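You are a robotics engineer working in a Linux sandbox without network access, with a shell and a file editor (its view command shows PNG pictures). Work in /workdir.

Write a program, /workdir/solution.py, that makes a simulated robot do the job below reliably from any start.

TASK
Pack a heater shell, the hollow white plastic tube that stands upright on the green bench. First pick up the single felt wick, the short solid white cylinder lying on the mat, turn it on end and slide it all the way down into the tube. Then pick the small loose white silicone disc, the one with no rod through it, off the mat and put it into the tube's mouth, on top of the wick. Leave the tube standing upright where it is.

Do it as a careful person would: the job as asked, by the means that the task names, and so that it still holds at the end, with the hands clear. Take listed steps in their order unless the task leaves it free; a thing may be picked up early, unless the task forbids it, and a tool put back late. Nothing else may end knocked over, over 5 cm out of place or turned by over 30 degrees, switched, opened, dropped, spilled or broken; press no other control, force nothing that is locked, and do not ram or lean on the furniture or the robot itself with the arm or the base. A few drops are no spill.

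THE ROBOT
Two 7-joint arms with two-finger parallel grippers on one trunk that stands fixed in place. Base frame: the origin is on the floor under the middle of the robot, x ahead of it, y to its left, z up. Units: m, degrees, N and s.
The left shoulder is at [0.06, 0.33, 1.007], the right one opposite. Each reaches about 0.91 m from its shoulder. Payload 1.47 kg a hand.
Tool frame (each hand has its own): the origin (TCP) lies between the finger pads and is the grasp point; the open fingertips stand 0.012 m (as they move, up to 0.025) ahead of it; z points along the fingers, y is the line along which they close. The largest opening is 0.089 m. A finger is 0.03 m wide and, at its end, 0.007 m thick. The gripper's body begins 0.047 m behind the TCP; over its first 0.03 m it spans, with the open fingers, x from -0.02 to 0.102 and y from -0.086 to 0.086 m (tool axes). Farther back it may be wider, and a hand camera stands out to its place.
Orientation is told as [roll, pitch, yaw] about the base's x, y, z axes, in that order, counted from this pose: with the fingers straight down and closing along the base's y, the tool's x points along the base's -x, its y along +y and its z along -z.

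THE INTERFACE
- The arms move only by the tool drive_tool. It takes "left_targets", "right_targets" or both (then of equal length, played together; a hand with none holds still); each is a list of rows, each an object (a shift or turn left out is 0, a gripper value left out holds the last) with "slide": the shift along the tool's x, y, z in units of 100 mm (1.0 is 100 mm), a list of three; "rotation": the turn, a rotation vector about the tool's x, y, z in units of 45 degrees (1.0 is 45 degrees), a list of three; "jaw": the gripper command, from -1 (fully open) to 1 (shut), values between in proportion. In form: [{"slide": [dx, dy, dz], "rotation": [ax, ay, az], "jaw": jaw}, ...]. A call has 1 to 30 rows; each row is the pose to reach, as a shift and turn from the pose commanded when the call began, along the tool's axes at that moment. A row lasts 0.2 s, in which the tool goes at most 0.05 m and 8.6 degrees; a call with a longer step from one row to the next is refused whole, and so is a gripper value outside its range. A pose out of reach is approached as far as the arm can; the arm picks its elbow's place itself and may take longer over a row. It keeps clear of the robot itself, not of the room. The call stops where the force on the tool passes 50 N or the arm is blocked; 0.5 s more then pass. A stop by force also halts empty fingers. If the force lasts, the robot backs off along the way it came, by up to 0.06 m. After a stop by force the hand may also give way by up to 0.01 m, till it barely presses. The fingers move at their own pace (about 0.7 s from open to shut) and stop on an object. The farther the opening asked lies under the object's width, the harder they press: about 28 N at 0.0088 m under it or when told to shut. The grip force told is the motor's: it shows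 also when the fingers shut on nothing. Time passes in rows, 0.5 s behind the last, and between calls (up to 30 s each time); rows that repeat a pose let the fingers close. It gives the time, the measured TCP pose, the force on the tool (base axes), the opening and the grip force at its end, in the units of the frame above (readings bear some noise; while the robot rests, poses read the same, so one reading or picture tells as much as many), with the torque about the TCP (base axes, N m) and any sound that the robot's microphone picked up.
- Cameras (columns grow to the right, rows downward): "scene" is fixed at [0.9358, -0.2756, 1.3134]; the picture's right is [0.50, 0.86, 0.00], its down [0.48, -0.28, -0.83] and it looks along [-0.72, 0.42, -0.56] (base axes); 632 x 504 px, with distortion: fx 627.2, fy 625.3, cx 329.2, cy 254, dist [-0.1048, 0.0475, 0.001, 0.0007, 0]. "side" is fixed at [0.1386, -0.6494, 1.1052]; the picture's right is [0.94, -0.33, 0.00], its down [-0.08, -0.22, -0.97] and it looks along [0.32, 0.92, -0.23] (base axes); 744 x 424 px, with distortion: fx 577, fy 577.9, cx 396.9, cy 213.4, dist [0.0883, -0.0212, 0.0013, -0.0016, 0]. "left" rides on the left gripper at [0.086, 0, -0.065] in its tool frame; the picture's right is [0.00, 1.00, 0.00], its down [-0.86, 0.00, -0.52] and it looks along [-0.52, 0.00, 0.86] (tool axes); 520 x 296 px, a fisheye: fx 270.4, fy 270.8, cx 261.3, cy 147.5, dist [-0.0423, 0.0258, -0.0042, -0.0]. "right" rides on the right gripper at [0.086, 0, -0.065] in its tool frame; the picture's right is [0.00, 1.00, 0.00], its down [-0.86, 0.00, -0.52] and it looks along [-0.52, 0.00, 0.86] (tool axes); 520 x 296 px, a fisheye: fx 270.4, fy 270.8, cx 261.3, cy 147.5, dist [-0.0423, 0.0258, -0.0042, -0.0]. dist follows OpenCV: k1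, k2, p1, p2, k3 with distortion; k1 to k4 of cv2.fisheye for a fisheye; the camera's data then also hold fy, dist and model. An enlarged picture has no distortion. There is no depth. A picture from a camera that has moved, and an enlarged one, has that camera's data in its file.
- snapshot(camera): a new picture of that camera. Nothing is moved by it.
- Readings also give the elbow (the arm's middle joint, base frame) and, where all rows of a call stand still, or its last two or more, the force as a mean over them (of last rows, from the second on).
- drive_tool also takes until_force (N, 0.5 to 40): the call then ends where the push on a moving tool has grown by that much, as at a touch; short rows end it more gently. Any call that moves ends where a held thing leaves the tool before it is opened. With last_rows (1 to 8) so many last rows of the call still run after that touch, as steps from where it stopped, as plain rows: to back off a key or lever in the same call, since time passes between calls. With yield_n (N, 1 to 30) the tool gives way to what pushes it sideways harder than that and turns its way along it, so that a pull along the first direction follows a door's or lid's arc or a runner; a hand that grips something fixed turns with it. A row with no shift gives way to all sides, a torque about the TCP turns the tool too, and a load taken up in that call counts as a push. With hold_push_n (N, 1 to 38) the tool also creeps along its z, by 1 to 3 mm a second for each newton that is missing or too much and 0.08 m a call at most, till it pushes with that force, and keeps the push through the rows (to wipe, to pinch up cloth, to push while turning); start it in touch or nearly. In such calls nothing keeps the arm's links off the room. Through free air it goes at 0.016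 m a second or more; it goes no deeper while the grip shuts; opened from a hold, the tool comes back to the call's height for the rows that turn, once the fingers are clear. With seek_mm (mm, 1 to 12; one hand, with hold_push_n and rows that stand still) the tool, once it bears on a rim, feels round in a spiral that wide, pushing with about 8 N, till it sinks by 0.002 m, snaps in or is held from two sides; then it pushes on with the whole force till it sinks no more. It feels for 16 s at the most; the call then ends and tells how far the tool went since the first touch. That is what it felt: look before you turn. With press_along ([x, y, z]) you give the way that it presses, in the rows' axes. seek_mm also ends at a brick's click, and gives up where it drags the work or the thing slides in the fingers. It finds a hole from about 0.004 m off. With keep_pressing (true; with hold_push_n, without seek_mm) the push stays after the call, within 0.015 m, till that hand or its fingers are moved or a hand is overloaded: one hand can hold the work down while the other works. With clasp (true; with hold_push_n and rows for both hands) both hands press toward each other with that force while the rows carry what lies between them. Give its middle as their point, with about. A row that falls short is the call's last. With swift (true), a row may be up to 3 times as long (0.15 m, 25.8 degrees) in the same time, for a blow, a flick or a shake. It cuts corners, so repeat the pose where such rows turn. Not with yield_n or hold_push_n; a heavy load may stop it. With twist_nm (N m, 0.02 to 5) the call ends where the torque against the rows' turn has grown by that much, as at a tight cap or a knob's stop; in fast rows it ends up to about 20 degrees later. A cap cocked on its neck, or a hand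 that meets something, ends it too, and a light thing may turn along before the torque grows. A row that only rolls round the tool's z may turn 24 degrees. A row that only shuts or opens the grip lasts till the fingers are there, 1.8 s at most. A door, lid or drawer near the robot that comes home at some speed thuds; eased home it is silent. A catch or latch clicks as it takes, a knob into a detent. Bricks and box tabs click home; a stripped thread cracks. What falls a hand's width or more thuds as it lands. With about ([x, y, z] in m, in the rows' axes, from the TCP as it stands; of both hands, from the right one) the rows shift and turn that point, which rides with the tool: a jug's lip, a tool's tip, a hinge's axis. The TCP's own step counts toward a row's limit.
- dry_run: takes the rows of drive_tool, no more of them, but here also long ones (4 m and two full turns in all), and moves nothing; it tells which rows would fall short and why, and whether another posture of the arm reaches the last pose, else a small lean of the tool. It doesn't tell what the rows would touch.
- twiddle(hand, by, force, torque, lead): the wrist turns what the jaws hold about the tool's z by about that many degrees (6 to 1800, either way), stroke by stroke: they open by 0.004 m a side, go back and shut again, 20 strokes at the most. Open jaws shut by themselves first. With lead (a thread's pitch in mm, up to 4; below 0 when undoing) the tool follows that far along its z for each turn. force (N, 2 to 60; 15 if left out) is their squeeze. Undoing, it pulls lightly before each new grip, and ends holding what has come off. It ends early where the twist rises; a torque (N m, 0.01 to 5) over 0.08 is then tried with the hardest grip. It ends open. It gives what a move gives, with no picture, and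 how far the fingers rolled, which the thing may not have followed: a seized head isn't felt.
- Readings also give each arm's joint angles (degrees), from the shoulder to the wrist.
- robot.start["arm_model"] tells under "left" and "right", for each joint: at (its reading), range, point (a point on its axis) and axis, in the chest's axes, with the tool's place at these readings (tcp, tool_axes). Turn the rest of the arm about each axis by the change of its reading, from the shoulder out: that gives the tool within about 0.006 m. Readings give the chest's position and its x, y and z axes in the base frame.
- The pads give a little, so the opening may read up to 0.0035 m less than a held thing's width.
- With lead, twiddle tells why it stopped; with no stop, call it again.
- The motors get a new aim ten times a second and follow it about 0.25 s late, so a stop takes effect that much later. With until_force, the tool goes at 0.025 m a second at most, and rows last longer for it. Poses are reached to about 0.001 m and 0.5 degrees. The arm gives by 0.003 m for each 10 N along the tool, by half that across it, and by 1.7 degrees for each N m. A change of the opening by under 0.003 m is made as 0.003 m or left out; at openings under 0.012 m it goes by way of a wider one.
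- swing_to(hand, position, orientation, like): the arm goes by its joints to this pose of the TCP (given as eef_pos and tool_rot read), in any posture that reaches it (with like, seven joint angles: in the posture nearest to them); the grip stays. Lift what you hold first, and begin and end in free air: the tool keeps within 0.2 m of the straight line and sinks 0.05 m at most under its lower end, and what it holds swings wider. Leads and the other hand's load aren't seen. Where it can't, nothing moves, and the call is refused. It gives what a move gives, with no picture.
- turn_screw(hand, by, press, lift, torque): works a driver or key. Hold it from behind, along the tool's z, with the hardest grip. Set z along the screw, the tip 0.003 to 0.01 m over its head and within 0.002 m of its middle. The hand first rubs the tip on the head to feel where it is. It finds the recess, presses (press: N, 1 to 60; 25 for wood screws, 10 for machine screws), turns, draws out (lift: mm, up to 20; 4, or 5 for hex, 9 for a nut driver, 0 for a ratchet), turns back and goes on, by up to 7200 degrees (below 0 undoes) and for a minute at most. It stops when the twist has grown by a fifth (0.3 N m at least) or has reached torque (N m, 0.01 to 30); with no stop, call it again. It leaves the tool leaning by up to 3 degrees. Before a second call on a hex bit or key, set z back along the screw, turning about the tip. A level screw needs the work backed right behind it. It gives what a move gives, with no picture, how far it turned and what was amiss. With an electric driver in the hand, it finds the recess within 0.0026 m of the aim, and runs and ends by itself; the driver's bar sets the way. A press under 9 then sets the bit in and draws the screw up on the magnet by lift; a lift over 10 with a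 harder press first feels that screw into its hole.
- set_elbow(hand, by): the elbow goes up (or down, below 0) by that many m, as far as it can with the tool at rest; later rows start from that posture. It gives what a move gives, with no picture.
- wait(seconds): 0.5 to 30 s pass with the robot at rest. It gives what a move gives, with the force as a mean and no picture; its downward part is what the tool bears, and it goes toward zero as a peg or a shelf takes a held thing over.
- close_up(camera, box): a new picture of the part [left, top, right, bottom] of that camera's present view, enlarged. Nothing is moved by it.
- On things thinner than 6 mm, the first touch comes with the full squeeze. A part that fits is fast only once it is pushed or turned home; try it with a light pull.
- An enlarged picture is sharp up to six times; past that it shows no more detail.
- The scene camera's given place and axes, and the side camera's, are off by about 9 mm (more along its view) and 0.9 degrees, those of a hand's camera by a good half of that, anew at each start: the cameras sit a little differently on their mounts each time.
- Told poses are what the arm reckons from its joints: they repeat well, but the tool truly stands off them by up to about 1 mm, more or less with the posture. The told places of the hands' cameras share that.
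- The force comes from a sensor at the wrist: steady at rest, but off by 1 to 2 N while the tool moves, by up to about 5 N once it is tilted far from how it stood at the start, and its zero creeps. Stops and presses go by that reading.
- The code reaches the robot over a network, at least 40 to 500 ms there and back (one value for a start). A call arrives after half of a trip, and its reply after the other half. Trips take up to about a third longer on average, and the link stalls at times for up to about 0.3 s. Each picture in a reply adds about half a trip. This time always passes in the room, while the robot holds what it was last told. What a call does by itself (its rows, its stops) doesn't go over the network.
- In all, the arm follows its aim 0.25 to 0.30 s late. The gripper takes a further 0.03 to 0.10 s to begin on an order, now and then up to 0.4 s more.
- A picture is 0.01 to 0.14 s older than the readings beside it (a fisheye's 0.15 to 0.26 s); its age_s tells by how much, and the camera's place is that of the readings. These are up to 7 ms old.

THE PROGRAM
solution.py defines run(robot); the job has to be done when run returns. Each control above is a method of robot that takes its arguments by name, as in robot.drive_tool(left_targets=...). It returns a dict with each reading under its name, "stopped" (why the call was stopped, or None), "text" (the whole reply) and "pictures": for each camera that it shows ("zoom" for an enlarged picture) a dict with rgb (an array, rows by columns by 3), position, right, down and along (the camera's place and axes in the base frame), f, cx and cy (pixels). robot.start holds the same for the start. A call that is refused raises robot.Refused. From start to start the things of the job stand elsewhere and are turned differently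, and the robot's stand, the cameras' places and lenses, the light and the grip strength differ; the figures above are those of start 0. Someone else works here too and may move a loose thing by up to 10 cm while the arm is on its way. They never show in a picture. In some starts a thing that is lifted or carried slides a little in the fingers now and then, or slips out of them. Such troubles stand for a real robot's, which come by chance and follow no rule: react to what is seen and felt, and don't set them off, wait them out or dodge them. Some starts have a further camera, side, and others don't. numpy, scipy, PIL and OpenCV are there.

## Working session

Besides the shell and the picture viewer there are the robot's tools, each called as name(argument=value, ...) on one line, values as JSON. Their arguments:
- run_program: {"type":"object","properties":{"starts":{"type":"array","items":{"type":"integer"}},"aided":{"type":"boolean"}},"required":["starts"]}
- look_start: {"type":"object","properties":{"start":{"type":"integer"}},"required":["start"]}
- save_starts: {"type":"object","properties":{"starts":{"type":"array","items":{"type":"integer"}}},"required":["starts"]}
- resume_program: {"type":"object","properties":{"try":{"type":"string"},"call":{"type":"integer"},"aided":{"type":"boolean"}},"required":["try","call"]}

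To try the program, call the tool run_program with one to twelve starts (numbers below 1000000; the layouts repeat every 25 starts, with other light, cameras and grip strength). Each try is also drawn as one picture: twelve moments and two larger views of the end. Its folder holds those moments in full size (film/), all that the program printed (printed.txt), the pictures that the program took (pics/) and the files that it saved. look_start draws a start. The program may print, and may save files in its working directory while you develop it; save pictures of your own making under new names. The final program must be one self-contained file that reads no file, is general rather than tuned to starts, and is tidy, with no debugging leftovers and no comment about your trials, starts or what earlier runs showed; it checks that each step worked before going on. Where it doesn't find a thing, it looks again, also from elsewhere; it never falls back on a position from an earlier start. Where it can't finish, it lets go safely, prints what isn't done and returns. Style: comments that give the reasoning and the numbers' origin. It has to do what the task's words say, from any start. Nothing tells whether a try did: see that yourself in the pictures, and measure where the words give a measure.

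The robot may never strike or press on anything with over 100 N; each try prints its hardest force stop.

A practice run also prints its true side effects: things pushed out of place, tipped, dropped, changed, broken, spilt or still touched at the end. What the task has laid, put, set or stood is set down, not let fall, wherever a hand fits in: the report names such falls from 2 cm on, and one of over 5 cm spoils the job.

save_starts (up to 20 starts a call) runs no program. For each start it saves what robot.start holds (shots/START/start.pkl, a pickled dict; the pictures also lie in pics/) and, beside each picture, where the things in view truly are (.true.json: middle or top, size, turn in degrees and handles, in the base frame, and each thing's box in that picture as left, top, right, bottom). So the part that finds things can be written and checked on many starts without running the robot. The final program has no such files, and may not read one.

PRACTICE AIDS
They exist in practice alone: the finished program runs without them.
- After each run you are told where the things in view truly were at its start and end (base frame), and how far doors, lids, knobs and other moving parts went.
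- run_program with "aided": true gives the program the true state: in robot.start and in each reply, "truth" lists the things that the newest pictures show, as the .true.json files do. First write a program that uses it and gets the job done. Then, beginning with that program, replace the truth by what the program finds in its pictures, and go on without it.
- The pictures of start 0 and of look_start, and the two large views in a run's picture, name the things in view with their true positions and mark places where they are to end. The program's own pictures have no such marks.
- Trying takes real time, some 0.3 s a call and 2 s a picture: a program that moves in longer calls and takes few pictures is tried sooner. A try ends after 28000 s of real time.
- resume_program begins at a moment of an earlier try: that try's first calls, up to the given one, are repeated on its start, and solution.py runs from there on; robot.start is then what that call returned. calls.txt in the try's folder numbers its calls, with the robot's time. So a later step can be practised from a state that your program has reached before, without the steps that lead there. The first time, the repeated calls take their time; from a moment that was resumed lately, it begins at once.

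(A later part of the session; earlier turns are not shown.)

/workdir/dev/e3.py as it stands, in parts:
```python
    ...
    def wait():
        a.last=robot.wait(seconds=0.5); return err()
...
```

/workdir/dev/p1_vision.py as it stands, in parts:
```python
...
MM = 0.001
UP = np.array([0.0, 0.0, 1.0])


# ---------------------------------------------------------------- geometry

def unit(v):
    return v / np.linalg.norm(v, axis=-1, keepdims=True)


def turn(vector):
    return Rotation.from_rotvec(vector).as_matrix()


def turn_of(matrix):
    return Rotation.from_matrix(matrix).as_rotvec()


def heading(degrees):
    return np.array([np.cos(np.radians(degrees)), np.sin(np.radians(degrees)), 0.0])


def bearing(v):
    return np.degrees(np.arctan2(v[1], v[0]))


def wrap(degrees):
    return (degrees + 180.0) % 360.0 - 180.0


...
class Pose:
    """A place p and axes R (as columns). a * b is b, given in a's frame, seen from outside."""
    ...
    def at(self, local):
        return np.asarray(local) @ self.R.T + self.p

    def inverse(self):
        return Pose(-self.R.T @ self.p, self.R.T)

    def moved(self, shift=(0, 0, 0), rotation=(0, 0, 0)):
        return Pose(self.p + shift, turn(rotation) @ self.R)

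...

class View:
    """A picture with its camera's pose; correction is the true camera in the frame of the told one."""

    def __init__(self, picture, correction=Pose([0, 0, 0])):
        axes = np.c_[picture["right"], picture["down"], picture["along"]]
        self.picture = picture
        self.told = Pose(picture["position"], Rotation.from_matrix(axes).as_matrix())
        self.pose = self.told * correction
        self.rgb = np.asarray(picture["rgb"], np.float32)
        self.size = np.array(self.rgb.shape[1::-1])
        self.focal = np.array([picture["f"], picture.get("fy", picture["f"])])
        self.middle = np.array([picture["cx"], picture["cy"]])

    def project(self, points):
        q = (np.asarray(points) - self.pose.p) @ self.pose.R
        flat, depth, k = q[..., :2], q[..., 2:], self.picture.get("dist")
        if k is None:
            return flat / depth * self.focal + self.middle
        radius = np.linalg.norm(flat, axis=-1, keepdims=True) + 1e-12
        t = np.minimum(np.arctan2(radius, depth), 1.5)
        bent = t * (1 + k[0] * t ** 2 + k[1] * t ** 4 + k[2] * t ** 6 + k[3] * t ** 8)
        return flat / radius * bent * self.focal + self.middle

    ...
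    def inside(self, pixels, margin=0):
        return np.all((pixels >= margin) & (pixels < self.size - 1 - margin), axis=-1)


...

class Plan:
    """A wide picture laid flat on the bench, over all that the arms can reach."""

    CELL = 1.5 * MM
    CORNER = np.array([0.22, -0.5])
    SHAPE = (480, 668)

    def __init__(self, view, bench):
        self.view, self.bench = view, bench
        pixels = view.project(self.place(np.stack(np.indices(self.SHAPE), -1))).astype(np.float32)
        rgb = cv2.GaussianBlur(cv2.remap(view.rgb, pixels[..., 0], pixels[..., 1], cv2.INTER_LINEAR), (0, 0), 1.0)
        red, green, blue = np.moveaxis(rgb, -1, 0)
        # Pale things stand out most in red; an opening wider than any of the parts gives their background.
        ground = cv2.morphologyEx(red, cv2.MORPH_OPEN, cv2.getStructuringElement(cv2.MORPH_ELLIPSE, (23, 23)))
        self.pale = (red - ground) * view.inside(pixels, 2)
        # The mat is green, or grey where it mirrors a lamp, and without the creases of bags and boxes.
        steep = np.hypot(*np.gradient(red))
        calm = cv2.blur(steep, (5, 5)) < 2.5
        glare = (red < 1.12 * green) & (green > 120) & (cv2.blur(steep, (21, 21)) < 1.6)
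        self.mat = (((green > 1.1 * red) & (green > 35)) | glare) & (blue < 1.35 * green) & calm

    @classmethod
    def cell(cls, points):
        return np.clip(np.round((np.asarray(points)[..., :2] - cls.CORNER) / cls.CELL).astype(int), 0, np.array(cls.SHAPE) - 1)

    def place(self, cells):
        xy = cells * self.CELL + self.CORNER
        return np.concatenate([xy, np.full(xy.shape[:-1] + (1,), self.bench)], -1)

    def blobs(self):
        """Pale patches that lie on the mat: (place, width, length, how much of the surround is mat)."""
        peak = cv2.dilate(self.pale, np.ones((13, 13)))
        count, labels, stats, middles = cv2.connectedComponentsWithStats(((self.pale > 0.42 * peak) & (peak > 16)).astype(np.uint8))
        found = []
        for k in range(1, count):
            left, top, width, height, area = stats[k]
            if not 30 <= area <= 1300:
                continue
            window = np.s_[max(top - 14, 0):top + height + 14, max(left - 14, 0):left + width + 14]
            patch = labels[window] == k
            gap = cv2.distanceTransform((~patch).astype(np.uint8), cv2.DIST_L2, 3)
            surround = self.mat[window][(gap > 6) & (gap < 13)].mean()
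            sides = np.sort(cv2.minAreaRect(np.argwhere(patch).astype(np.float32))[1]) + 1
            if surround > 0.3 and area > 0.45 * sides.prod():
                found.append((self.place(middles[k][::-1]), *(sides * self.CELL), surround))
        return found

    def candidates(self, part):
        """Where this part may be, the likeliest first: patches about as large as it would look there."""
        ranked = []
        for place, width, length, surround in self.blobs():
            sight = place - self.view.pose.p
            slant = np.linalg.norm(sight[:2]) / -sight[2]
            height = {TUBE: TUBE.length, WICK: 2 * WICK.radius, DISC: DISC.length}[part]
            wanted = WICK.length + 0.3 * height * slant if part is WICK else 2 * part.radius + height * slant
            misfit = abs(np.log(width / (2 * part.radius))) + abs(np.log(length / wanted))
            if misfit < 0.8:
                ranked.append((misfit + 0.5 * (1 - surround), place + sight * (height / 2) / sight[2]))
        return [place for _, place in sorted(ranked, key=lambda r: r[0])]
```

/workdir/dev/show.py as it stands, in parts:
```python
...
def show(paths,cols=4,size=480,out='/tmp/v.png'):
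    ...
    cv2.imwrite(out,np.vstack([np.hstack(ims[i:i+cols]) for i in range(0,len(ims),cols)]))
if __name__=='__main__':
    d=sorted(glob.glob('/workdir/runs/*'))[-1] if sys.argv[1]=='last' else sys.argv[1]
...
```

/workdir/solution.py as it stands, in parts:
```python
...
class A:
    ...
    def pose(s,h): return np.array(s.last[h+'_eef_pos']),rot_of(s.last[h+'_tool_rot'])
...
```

```bash
cd /workdir; python3 - <<'E'
import re
s=open('dev/p1_vision.py').read()
old=s[s.index('class View:'):s.index('    def project(self, points):')]
new='''class View:
    """A picture with the pose of its camera (axes: right, down, along)."""

    def __init__(self, picture, pose):
        self.picture, self.pose = picture, pose
        self.rgb = np.asarray(picture["rgb"], np.float32)
        self.size = np.array(self.rgb.shape[1::-1])
        self.focal = np.array([picture["f"], picture.get("fy", picture["f"])])
        self.middle = np.array([picture["cx"], picture["cy"]])

'''
s=s.replace(old,new)
open('dev/p1_vision.py','w').write(s)
E
cat > dev/p2_hand.py <<'E'


# ---------------------------------------------------------------- moving

BENCH = 0.75
FULL_OPENING = 0.0889
# At the openings used the fingertips stand 25 mm ahead of the TCP, and a finger is 30 mm wide.
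TIP, HALF_FINGER = 25 * MM, 15 * MM
# Fingertips at this height pass over everything on the mat, the 50 mm tube included.
TRAVEL_HEIGHT = 0.10


class Trouble(Exception):
    """A step did not work. The job then looks at how things stand and tries again."""


def attitude(azimuth, lean):
    """Tool axes with the camera's side towards this heading; the fingers lean that way from straight down."""
    sin, cos = np.sin(np.radians(lean)), np.cos(np.radians(lean))
    x, z = heading(azimuth) * cos + UP * sin, heading(azimuth) * sin - UP * cos
    return np.c_[x, np.cross(z, x), z]


def placed(place, axes, local=(0, 0, TIP)):
    """The tool pose with these axes that brings a point of the tool to this place."""
    return Pose(place - axes @ local, axes)


def box(xs, ys, zs):
    return np.array([(x, y, z) for x in xs for y in ys for z in zs], float)


class Hand:
    def __init__(self, robot, name):
        self.robot, self.name, self.readings = robot, name, robot.start
        self.side = 1 if name == "left" else -1
        self.shoulder = np.add(robot.start["chest position"], robot.start["arm_model"][name]["point"][0])
        self.lens = robot.start["pictures"][name]
        axes = Rotation.from_matrix(np.c_[self.lens["right"], self.lens["down"], self.lens["along"]]).as_matrix()
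        # The camera's pose on the tool: as told at first, refined by calibration.
        self.mount = self.told_mount = self.tool.inverse() * Pose(self.lens["position"], axes)
        self.calibrated = False
        # Rows count from the commanded pose, which no reading tells, so it is kept track of here.
        self.aim = self.tool
        self.rested = True

    @property
    def tool(self):
        turned = Rotation.from_euler("xyz", self.readings[self.name + "_tool_rot"], degrees=True).as_matrix()
        return Pose(self.readings[self.name + "_eef_pos"], turned @ np.diag([-1.0, 1.0, -1.0]))

    @property
    def width(self):
        return self.readings[self.name + "_width"]

    @property
    def squeeze(self):
        return self.readings[self.name + "_finger_force"]

    def outward(self, place):
        return bearing(place - self.shoulder)

    def angles(self, axes):
        """Azimuth and lean of these axes. The wrist cannot roll through the heading back to the shoulder."""
        ahead = -35.0 * self.side
        return np.array([ahead + wrap(bearing(axes[:, 1]) + 90 - ahead), np.degrees(np.arctan2(axes[2, 0], -axes[2, 2]))])

    def spare_reach(self, pose):
        """How much farther (m) the arm could reach than this pose; below zero it is out of reach.

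        From the arm model: the wrist's bend lies 0.247 m behind the TCP and 0.076 m off the tool's axis,
        and at most 0.649 m from the shoulder. The wrist rolls 150 degrees either way without nearing its stop."""
        behind = pose.at([0, 0, -0.247]) - self.shoulder
        wrist = behind - 0.076 * unit(behind - pose.axis * (behind @ pose.axis))
        rolled = abs(self.angles(pose.R)[0] - self.outward(pose.p))
        return 0.649 - np.linalg.norm(wrist) if rolled < 150 else -1.0

    def drive(self, poses, **options):
        """Plays tool poses as rows. Returns why the robot stopped early, or None."""
        self.rested = False
        # Twenty rows turn less than half a turn, so their rotation vectors do not flip.
        for first in range(0, len(poses), 20):
            steps = [self.aim.inverse() * pose for pose in poses[first:first + 20]]
            rows = [{"slide": (s.p / 0.1).tolist(), "rotation": (np.degrees(turn_of(s.R)) / 45).tolist()} for s in steps]
            self.readings = self.robot.drive_tool(**{self.name + "_targets": rows}, **options)
            aim, tool = self.aim * steps[-1], self.tool
            if self.readings["stopped"] or np.linalg.norm(tool.p - aim.p) > 4 * MM:
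                self.aim = tool
                return self.readings["stopped"] or "the pose was not reached"
            # The tool lands some 0.35 mm about the commanded pose; a quarter of each miss corrects the bookkeeping.
            self.aim = aim.moved(0.25 * (tool.p - aim.p), 0.25 * turn_of(tool.R @ aim.R.T))
        return None

    def line(self, start, end, step=0.04):
        """Poses from start to end, at most step and 8 degrees apart (a row allows 0.05 m and 8.6)."""
        a, b = self.angles(start.R), self.angles(end.R)
        roll_a, roll_b = turn_of(attitude(*a).T @ start.R), turn_of(attitude(*b).T @ end.R)
        turning = np.linalg.norm(b - a) + np.degrees(np.linalg.norm(roll_b - roll_a))
        count = int(max(np.linalg.norm(end.p - start.p) / step, turning / 8)) + 1
        return [Pose(start.p + (end.p - start.p) * s, attitude(*(a + (b - a) * s)) @ turn(roll_a + (roll_b - roll_a) * s))
                for s in np.arange(1, count + 1) / count]

    def follow(self, poses):
        stopped = self.drive(poses)
        if stopped:
            raise Trouble(f"the {self.name} arm stopped: {stopped}")

    def go(self, target, step=0.04):
        self.follow(self.line(self.aim, target, step))

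    def travel(self, target):
        """Up, across and down again, so that nothing on the mat is brushed."""
        stops = [self.aim] + [pose.moved(UP * max(BENCH + TRAVEL_HEIGHT + TIP - pose.p[2], 0)) for pose in (self.aim, target)] + [target]
        self.follow([pose for a, b in zip(stops, stops[1:]) for pose in self.line(a, b)])

    def rest(self):
        """The joints creep for a moment after a move, and a picture is up to 0.26 s old."""
        if not self.rested:
            self.readings, self.rested = self.robot.wait(seconds=0.5), True

    def settle(self, target, tolerance):
        """Comes to within tolerance of the target, sideways. The joints stick and ignore steps under a
        millimetre, so the tool rocks about the target in ever smaller swings, which frees them."""
        self.go(target, step=0.01)
        for k in range(5):
            self.rest()
            miss = (self.tool.at([0, 0, TIP]) - target.at([0, 0, TIP])) * [1, 1, 0]
            if np.linalg.norm(miss) < tolerance:
                break
            swing = 2.5 * MM * heading(bearing(-miss) + 40 * (k % 3 - 1))
            self.follow([target.moved(swing * (-0.7) ** n) for n in range(8)] + [target])

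    def feel(self, target, step=1 * MM):
        """Goes towards the target in short rows. Returns whether it met something on the way.

        3 N is just over the force sensor's error while the tool moves."""
        return bool(self.drive(self.line(self.aim, target, step), until_force=3))

    def open(self, width):
        self.readings = self.robot.drive_tool(**{self.name + "_targets": [{"jaw": 1 - 2 * width / FULL_OPENING}]})

    def snapshot(self):
        self.rest()
        return View(self.robot.snapshot(camera=self.name)["pictures"][self.name], self.tool * self.mount)

    def close_up(self, place, span):
        """An enlarged picture of span (m) about a place; a sixth of the picture's width is as sharp as it gets."""
        self.rest()
        wide = View(self.lens, self.tool * self.mount)
        half = np.clip(0.5 * span * wide.focal[0] / np.linalg.norm(place - wide.pose.p), wide.size[0] / 12, wide.size[1] / 2 - 1)
        middle = np.clip(wide.project(place), half + 0.5, wide.size - half - 0.5)
        reply = self.robot.close_up(camera=self.name, box=np.r_[middle - half, middle + half].tolist())
        return View(reply["pictures"]["zoom"], wide.pose)

    def fingers(self):
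        """The corners of each finger's last 45 mm, in the tool frame."""
        inner = self.width / 2
        return [box((-HALF_FINGER, HALF_FINGER), (sign * inner, sign * (inner + 8 * MM)), (TIP, TIP - 45 * MM)) for sign in (1, -1)]

    def cover(self, view, *others):
        """Tells which pixels lie behind the fingers, or behind other bodies given by their corners."""
        mask = np.zeros(view.rgb.shape[:2], np.uint8)
        for corners in [self.tool.at(finger) for finger in self.fingers()] + list(others):
            cv2.fillConvexPoly(mask, cv2.convexHull(np.round(view.project(corners)).astype(np.int32)), 1)
        mask = cv2.dilate(mask, np.ones((9, 9), np.uint8)) > 0
        return lambda pixels: mask[tuple(np.clip(np.round(pixels).astype(int), 0, view.size - 1).T[::-1])]
E
cat > dev/p9_tape.py <<'E'


# ---------------------------------------------------------------- development only
import pickle as _pickle, traceback as _traceback


def _pack(reply):
    reply = dict(reply)
    if reply.get("pictures"):
        reply["pictures"] = {k: dict(p, rgb=cv2.imencode(".png", np.asarray(p["rgb"]))[1]) for k, p in reply["pictures"].items()}
    return reply


def _unpack(reply):
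    reply = dict(reply)
    if reply.get("pictures"):
        reply["pictures"] = {k: dict(p, rgb=cv2.imdecode(p["rgb"], 1)) for k, p in reply["pictures"].items()}
    return reply


class TapeEnd(BaseException):
    pass


class Tape:
    """Records every reply; feeds the first `count` replies of an earlier tape back before going live."""

    def __init__(self, robot, path=None, count=0):
        self.live, self.count, self.n = robot, count, 0
        self.old = _pickle.load(open(path, "rb")) if path else None
        self.start = _unpack(self.old[0][2]) if path else robot.start
        self.tape = [("start", {}, _pack(self.start))]
        self.Refused = robot.Refused if robot else RuntimeError

    def __getattr__(self, name):
        def call(**kw):
            self.n += 1
            if self.n <= self.count and self.n < len(self.old):
                if self.old[self.n][0] != name:
                    print("TAPE DIVERGES at", self.n, name, self.old[self.n][0])
                    raise TapeEnd()
                self.tape.append(self.old[self.n])
                self.last = _unpack(self.old[self.n][2])
                return self.last
            if self.live is None:
                raise TapeEnd()
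            self.last = getattr(self.live, name)(**kw)
            self.tape.append((name, kw, _pack(self.last)))
            return self.last
        return call


TAPE = None
QUIET = False


def note(*words):
    if TAPE.live is None or TAPE.n >= TAPE.count:
        print(f"[{TAPE.n}]", *[np.round(w, 2).tolist() if isinstance(w, (np.ndarray, float, np.floating)) else w for w in words])


_run = run


def run(robot):
    global TAPE
    TAPE = Tape(robot, *RESUME)
    try:
        _run(TAPE)
    finally:
        if robot:
            _pickle.dump(TAPE.tape, open("tape.pkl", "wb"))
E
cat > dev/build.py <<'E'
"""build.py [final] [extra.py] [resume=RUN:N]"""
import sys,re,glob
def source(extra=(),resume=None,final=False):
    s=''.join(open(f'/workdir/dev/{p}.py').read() for p in('p1_vision','p2_hand','p3_job'))
    if final:
        return re.sub(r'(?m)^ *note\(.*\n','',s)
    for e in extra: s+='\n\n'+open(e).read()
    return s+f'\nRESUME = {resume or ()}\n'+open('/workdir/dev/p9_tape.py').read()
def folder(run): return sorted(glob.glob(f'/workdir/runs/{run}*'))[-1]
if __name__=='__main__':
    a=sys.argv[1:]; resume=None
    for x in a:
        if x.startswith('resume='):
            r,n=x[7:].split(':'); resume=(folder(r)+'/tape.pkl',int(n))
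    s=source([x for x in a if x.endswith('.py')],resume,'final' in a)
    compile(s,'solution.py','exec'); open('/workdir/solution.py','w').write(s); print(len(s.splitlines()),'lines')
E
cat > /tmp/a.py <<'E'
import sys,pickle,time,json; sys.path.insert(0,'dev')
import p1_vision as S; from p1_vision import *; from viz import *
def told(p): return Pose(p['position'],Rotation.from_matrix(np.c_[p['right'],p['down'],p['along']]).as_matrix())
ims=[]
for s in (0,5,7,8,10,11,16,21,17,14,15,3):
    st=pickle.load(open(f'shots/{s}/start.pkl','rb'))
    Ps=[Plan(View(st['pictures'][c],told(st['pictures'][c])),0.75) for c in('right','left')]
    P=Ps[0]; px=P.view.project(P.place(np.stack(np.indices(P.SHAPE),-1))).astype(np.float32)
    rgb=cv2.remap(P.view.rgb,px[...,0],px[...,1],cv2.INTER_LINEAR)
    mat=Ps[0].mat|Ps[1].mat
    rgb[~mat]=rgb[~mat]*0.6+[100,0,0]
    ims.append((str(s),np.clip(rgb,0,255).astype(np.uint8)[::-1,::-1]))
show(ims,3,660)
E
python3 /tmp/a.py
```

```text
(no output)
```

View /tmp/v.png

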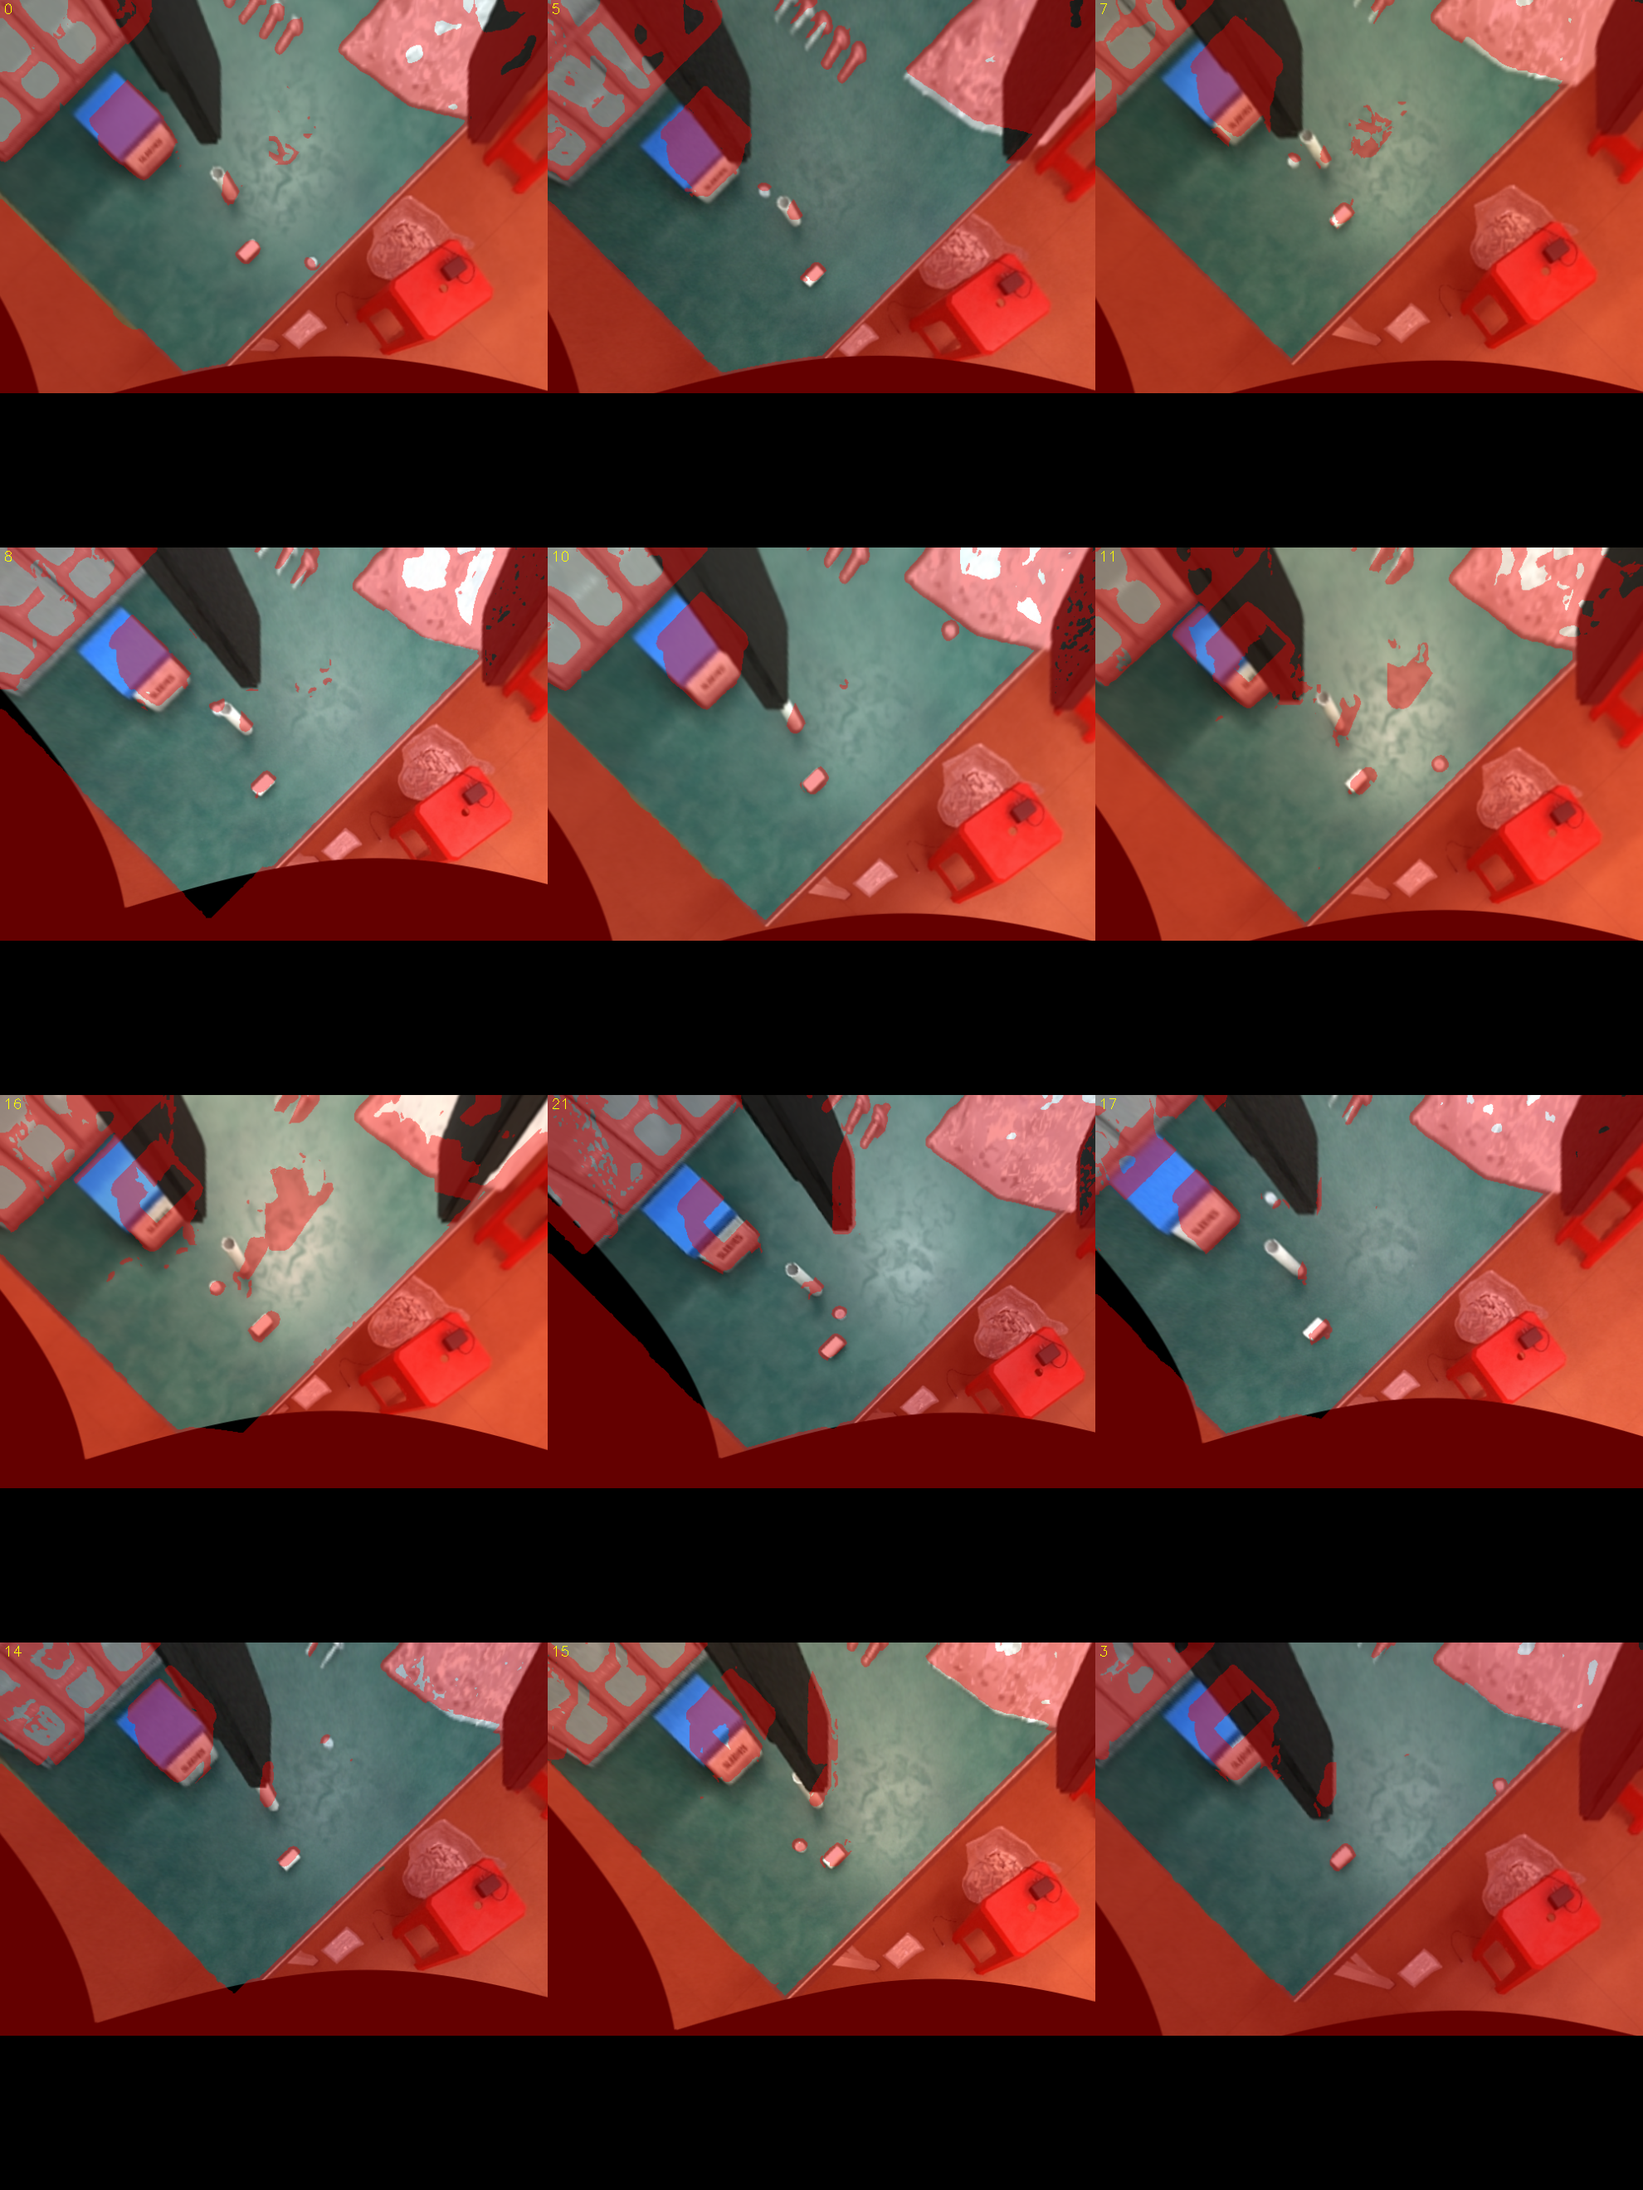

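```bash
cd /workdir; python3 - <<'E'
s=open('dev/p1_vision.py').read()
s=s[:s.index('class Plan:')]+'''class Plan:
    """A wide picture laid flat on the bench, over all that the arms can reach."""

    CELL = 1.5 * MM
    CORNER = np.array([0.22, -0.5])
    SHAPE = (480, 668)

    def __init__(self, view):
        self.view = view
        pixels = view.project(self.place(np.stack(np.indices(self.SHAPE), -1))).astype(np.float32)
        rgb = cv2.GaussianBlur(cv2.remap(view.rgb, pixels[..., 0], pixels[..., 1], cv2.INTER_LINEAR), (0, 0), 1.0)
        red, green, blue = np.moveaxis(rgb, -1, 0)
        # Pale things stand out most in red; an opening wider than any of the parts gives their background.
        ground = cv2.morphologyEx(red, cv2.MORPH_OPEN, cv2.getStructuringElement(cv2.MORPH_ELLIPSE, (23, 23)))
        self.pale = (red - ground) * view.inside(pixels, 2)
        # The mat is green, but grey where it mirrors a lamp: so all counts that joins the green without an edge.
        steep = np.linalg.norm(np.gradient(rgb, axis=(0, 1)), axis=0).max(axis=2)
        calm = (cv2.blur(steep, (3, 3)) < 2.0 + 0.02 * green) & (blue < 1.4 * green) & (red < 1.2 * green) & (green > 25)
        _, regions = cv2.connectedComponents(calm.astype(np.uint8), connectivity=4)
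        greens = np.bincount(regions.ravel(), (green > 1.15 * red).ravel()) / np.bincount(regions.ravel())
        self.mat = calm & (greens[regions] > 0.4)

    @classmethod
    def cell(cls, points):
        cells = np.round((np.asarray(points)[..., :2] - cls.CORNER) / cls.CELL).astype(int)
        return tuple(np.moveaxis(np.clip(cells, 0, np.array(cls.SHAPE) - 1), -1, 0))

    @classmethod
    def place(cls, cells):
        xy = cells * cls.CELL + cls.CORNER
        return np.concatenate([xy, np.full(xy.shape[:-1] + (1,), BENCH)], -1)

    def blobs(self):
        """Pale patches on the mat: (place, width, length, contrast, how much of the surround is mat)."""
        peak = cv2.dilate(self.pale, np.ones((13, 13)))
        count, labels, stats, middles = cv2.connectedComponentsWithStats(((self.pale > 0.42 * peak) & (peak > 16)).astype(np.uint8))
        for k in range(1, count):
            left, top, width, height, area = stats[k]
            if not 30 <= area <= 1300:
                continue
            window = np.s_[max(top - 14, 0):top + height + 14, max(left - 14, 0):left + width + 14]
            patch = labels[window] == k
            gap = cv2.distanceTransform((~patch).astype(np.uint8), cv2.DIST_L2, 3)
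            surround = self.mat[window][(gap > 6) & (gap < 13)].mean()
            sides = np.sort(cv2.minAreaRect(np.argwhere(patch).astype(np.float32))[1]) + 1
            if surround > 0.3 and area > 0.45 * sides.prod():
                yield self.place(middles[k][::-1]), *(sides * self.CELL), self.pale[window][patch].max(), surround

    def candidates(self, height, length):
        """Where a pale thing of this height and length, about 19 mm wide, may be: (misfit, middle), the best first."""
        ranked = []
        for place, width, seen_length, contrast, surround in self.blobs():
            sight = place - self.view.pose.p
            # Seen at a slant, a thing's height is drawn out along the line of sight.
            wanted = length + height * np.linalg.norm(sight[:2]) / -sight[2] * (0.3 if length > height else 1.0)
            misfit = abs(np.log(width / (19 * MM))) + abs(np.log(seen_length / wanted)) + 0.5 * (1 - surround) + 30 / contrast
            ranked.append((misfit, place + sight * (height / 2) / sight[2]))
        return sorted(ranked, key=lambda r: r[0])
'''
s=s.replace('UP = np.array([0.0, 0.0, 1.0])\n','UP = np.array([0.0, 0.0, 1.0])\n# The height of the bench, good enough for searching; before each grip the fingers feel for it.\nBENCH = 0.75\n')
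open('dev/p1_vision.py','w').write(s)
h=open('dev/p2_hand.py').read().replace('BENCH = 0.75\n','')
open('dev/p2_hand.py','w').write(h)
E
cat > /tmp/a.py <<'E'
import sys,pickle,time,json; sys.path.insert(0,'dev')
import p1_vision as S; from p1_vision import *; from viz import *
def told(p): return Pose(p['position'],Rotation.from_matrix(np.c_[p['right'],p['down'],p['along']]).as_matrix())
ims=[]; truth={}
import glob
for s in range(40):
    for f in glob.glob(f'shots/{s}/pics/*.true.json'):
        for t in json.load(open(f))['things']:
            if t['name']=='silicone disc' and t['centre'][2]<0.755 and t['tilt']==0: truth[s%25]=np.array(t['centre'])
for s in range(40):
    st=pickle.load(open(f'shots/{s}/start.pkl','rb'))
    th=json.load(open(f'shots/{s}/pics/000_right.true.json'))['things']
    W=np.array([t['centre'] for t in th if t['name']=='fibre wick'][0]); T=W+[0.106,0.0354,0.017]
    Ps=[Plan(View(st['pictures'][c],told(st['pictures'][c]))) for c in('right','left')]
    line=f'{s:2}'
    for P in Ps:
        ct,cw,cd=P.candidates(0.05,0.021),P.candidates(0.017,0.036),P.candidates(0.005,0.018)
        def rank(cs,X):
            if X is None: return f'? {cs[0][0]:.1f} {cs[0][1][:2].round(2)}'
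            r=[f'{i}:{m:.1f}' for i,(m,q) in enumerate(cs) if np.linalg.norm(q-X)<0.025]
            o=[f'{m:.1f}' for i,(m,q) in enumerate(cs) if np.linalg.norm(q-X)>=0.025]
            return (r or ['--'])[0]+'/'+(o or ['-'])[0]
        line+=f' | T {rank(ct,T):10} W {rank(cw,W):10} D {rank(cd,truth.get(s%25)):18}'
    print(line)
    if s in (0,7,10,11,16,21,36,33):
        P=Ps[0]; px=P.view.project(P.place(np.stack(np.indices(P.SHAPE),-1))).astype(np.float32)
        rgb=cv2.remap(P.view.rgb,px[...,0],px[...,1],cv2.INTER_LINEAR)
        mat=Ps[0].mat|Ps[1].mat
        rgb[~mat]=rgb[~mat]*0.6+[100,0,0]
        ims.append((str(s),np.clip(rgb,0,255).astype(np.uint8)[::-1,::-1][:,90:570]))
show(ims,4,440)
E
python3 /tmp/a.py
```

```text
 0 | T 1:0.6/0.6  W 0:0.3/0.8  D 0:0.4/1.0          | T 2:0.7/0.4  W 0:0.3/0.8  D 0:0.5/1.0         
 1 | T 0:0.6/0.7  W 0:0.4/0.8  D ? 0.4 [ 0.62 -0.23] | T --/0.5     W 0:0.4/1.0  D ? 0.3 [ 0.64 -0.24]
 2 | T 1:0.7/0.6  W 0:0.3/0.9  D ? 0.4 [ 0.44 -0.09] | T 1:0.8/0.7  W 0:0.3/1.1  D ? 0.4 [ 0.44 -0.1 ]
 3 | T --/0.9     W 0:0.4/0.8  D ? 0.5 [ 0.67 -0.24] | T 1:0.7/0.7  W 0:0.4/1.2  D ? 0.6 [ 0.68 -0.24]
 4 | T 0:0.6/0.7  W 0:0.4/0.8  D 0:0.4/1.1          | T 0:0.6/0.7  W 0:0.3/1.0  D 0:0.3/1.1         
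 5 | T 3:0.6/0.4  W 0:0.2/0.8  D ? 0.3 [0.59 0.1 ]  | T 0:0.6/0.7  W 0:0.4/1.0  D ? 0.3 [0.6 0.1]   
 6 | T 1:0.6/0.6  W 0:0.4/0.6  D ? 0.5 [0.72 0.08]  | T --/0.4     W 0:0.4/0.8  D ? 0.3 [0.72 0.08] 
 7 | T 0:0.6/0.8  W 0:0.4/1.0  D ? 0.3 [0.64 0.14]  | T --/0.7     W 0:0.3/1.1  D ? 0.3 [0.66 0.13] 
 8 | T 2:0.8/0.7  W 0:0.4/0.6  D ? 1.0 [0.93 0.02]  | T --/0.5     W 0:0.3/1.0  D ? 0.3 [0.65 0.11] 
 9 | T 1:0.7/0.6  W 0:0.3/0.8  D ? 0.4 [ 0.69 -0.29] | T --/0.6     W 0:0.3/0.9  D ? 0.3 [ 0.7  -0.28]
10 | T 2:0.8/0.6  W 0:0.5/0.7  D ? 0.4 [ 0.78 -0.23] | T 1:0.8/0.6  W 0:0.3/1.1  D ? 0.5 [ 0.79 -0.23]
11 | T 1:0.7/0.7  W 0:0.5/0.8  D ? 0.4 [ 0.54 -0.13] | T --/0.6     W 0:0.3/0.9  D ? 0.4 [ 0.54 -0.13]
12 | T 0:0.5/0.7  W 0:0.3/1.0  D ? 0.4 [ 0.71 -0.13] | T --/0.5     W 0:0.3/1.0  D ? 0.3 [ 0.74 -0.13]
13 | T 2:0.7/0.5  W 0:0.3/1.0  D ? 0.4 [ 0.66 -0.14] | T --/0.5     W 0:0.2/0.9  D ? 0.4 [ 0.65 -0.12]
14 | T 1:0.8/0.6  W 0:0.3/0.7  D ? 0.4 [ 0.75 -0.1 ] | T 1:0.7/0.6  W 0:0.3/1.0  D ? 0.3 [ 0.77 -0.09]
15 | T 0:0.6/0.9  W 0:0.5/0.9  D ? 0.3 [0.56 0.04]  | T 1:0.7/0.7  W 0:0.3/1.0  D ? 0.3 [0.57 0.04] 
16 | T 1:0.7/0.7  W 0:0.5/1.0  D ? 0.3 [0.59 0.11]  | T --/0.7     W 0:0.3/0.9  D ? 0.3 [0.58 0.1 ] 
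17 | T 0:0.7/0.7  W 0:0.5/0.9  D ? 0.6 [0.75 0.18]  | T 1:0.7/0.6  W 0:0.3/1.0  D ? 0.3 [0.73 0.16] 
18 | T 0:0.6/0.8  W 0:0.4/0.9  D ? 0.4 [ 0.76 -0.17] | T 1:0.7/0.5  W 0:0.4/1.1  D ? 1.1 [ 0.52 -0.07]
19 | T 1:0.9/0.7  W 0:0.4/0.7  D ? 0.4 [ 0.56 -0.06] | T 2:0.7/0.5  W 0:0.4/0.8  D ? 0.3 [ 0.56 -0.08]
20 | T 1:0.7/0.7  W 0:0.4/1.0  D ? 0.3 [ 0.69 -0.25] | T 3:0.6/0.3  W 0:0.3/0.9  D ? 0.3 [ 0.67 -0.26]
21 | T 0:0.7/0.7  W 0:0.4/1.1  D ? 0.3 [ 0.54 -0.04] | T --/0.6     W 0:0.3/1.1  D ? 0.3 [ 0.54 -0.03]
22 | T 1:0.5/0.5  W 0:0.3/1.0  D ? 0.3 [ 0.6  -0.27] | T 2:0.8/0.5  W 0:0.3/0.9  D ? 0.3 [ 0.6  -0.26]
23 | T 0:0.7/0.7  W 0:0.4/1.0  D ? 0.5 [ 0.72 -0.17] | T --/0.4     W 0:0.4/0.8  D ? 0.7 [ 0.72 -0.17]
24 | T 1:0.9/0.8  W 0:0.4/0.5  D ? 0.3 [0.7  0.05]  | T --/0.6     W 0:0.3/1.1  D ? 0.4 [0.7  0.04] 
25 | T 0:0.6/0.6  W 0:0.4/1.0  D 0:0.4/1.1          | T --/0.4     W 0:0.3/0.9  D 0:0.4/1.0         
26 | T 0:0.6/0.7  W 0:0.3/1.0  D ? 0.4 [ 0.62 -0.22] | T --/0.6     W 0:0.3/0.8  D ? 0.3 [ 0.62 -0.22]
27 | T 1:0.9/0.6  W 0:0.5/0.9  D ? 0.3 [ 0.45 -0.09] | T 1:0.8/0.7  W 0:0.3/1.1  D ? 0.4 [ 0.44 -0.09]
28 | T --/0.9     W 0:0.5/0.7  D ? 0.5 [ 0.68 -0.24] | T --/0.6     W 0:0.3/1.3  D ? 0.5 [ 0.69 -0.24]
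29 | T 0:0.6/0.7  W 0:0.4/1.0  D 0:0.4/0.9          | T --/0.4     W 0:0.3/0.8  D 0:0.4/1.0         
30 | T 3:0.7/0.4  W 0:0.3/0.8  D ? 0.4 [0.6 0.1]    | T --/0.5     W 0:0.3/0.9  D ? 0.4 [0.6 0.1]   
31 | T 0:0.5/0.7  W 0:0.4/0.8  D ? 0.5 [0.71 0.09]  | T 3:0.7/0.5  W 0:0.3/0.8  D ? 0.4 [0.72 0.09] 
32 | T 1:0.8/0.5  W 0:0.3/1.0  D ? 0.3 [0.64 0.14]  | T --/0.6     W 0:0.3/0.8  D ? 0.4 [0.65 0.13] 
33 | T --/0.6     W 0:0.4/0.9  D ? 1.1 [0.51 0.02]  | T 0:0.6/0.6  W 0:0.3/1.0  D ? 0.4 [0.65 0.1 ] 
34 | T 0:0.8/0.9  W 0:0.5/1.0  D ? 0.4 [ 0.7  -0.28] | T --/0.5     W 0:0.4/0.9  D ? 0.3 [ 0.7  -0.29]
35 | T 1:0.7/0.6  W 0:0.4/0.9  D ? 0.4 [ 0.79 -0.23] | T 1:0.8/0.6  W 0:0.3/1.1  D ? 0.7 [ 0.78 -0.23]
36 | T 0:0.8/0.8  W 0:0.6/0.9  D ? 0.3 [ 0.54 -0.13] | T 1:0.7/0.5  W 0:0.3/1.0  D ? 0.3 [ 0.54 -0.13]
37 | T 1:0.6/0.6  W 0:0.3/0.9  D ? 0.4 [ 0.73 -0.12] | T --/0.5     W 0:0.3/0.8  D ? 1.1 [0.49 0.04] 
38 | T 1:0.6/0.6  W 0:0.3/1.1  D ? 0.5 [ 0.65 -0.13] | T 3:1.0/0.6  W 0:0.3/0.9  D ? 0.3 [ 0.65 -0.13]
39 | T 0:0.6/0.7  W 0:0.4/0.7  D ? 0.3 [ 0.75 -0.08] | T 1:0.7/0.7  W 0:0.3/0.7  D ? 1.0 [ 0.55 -0.03]
```

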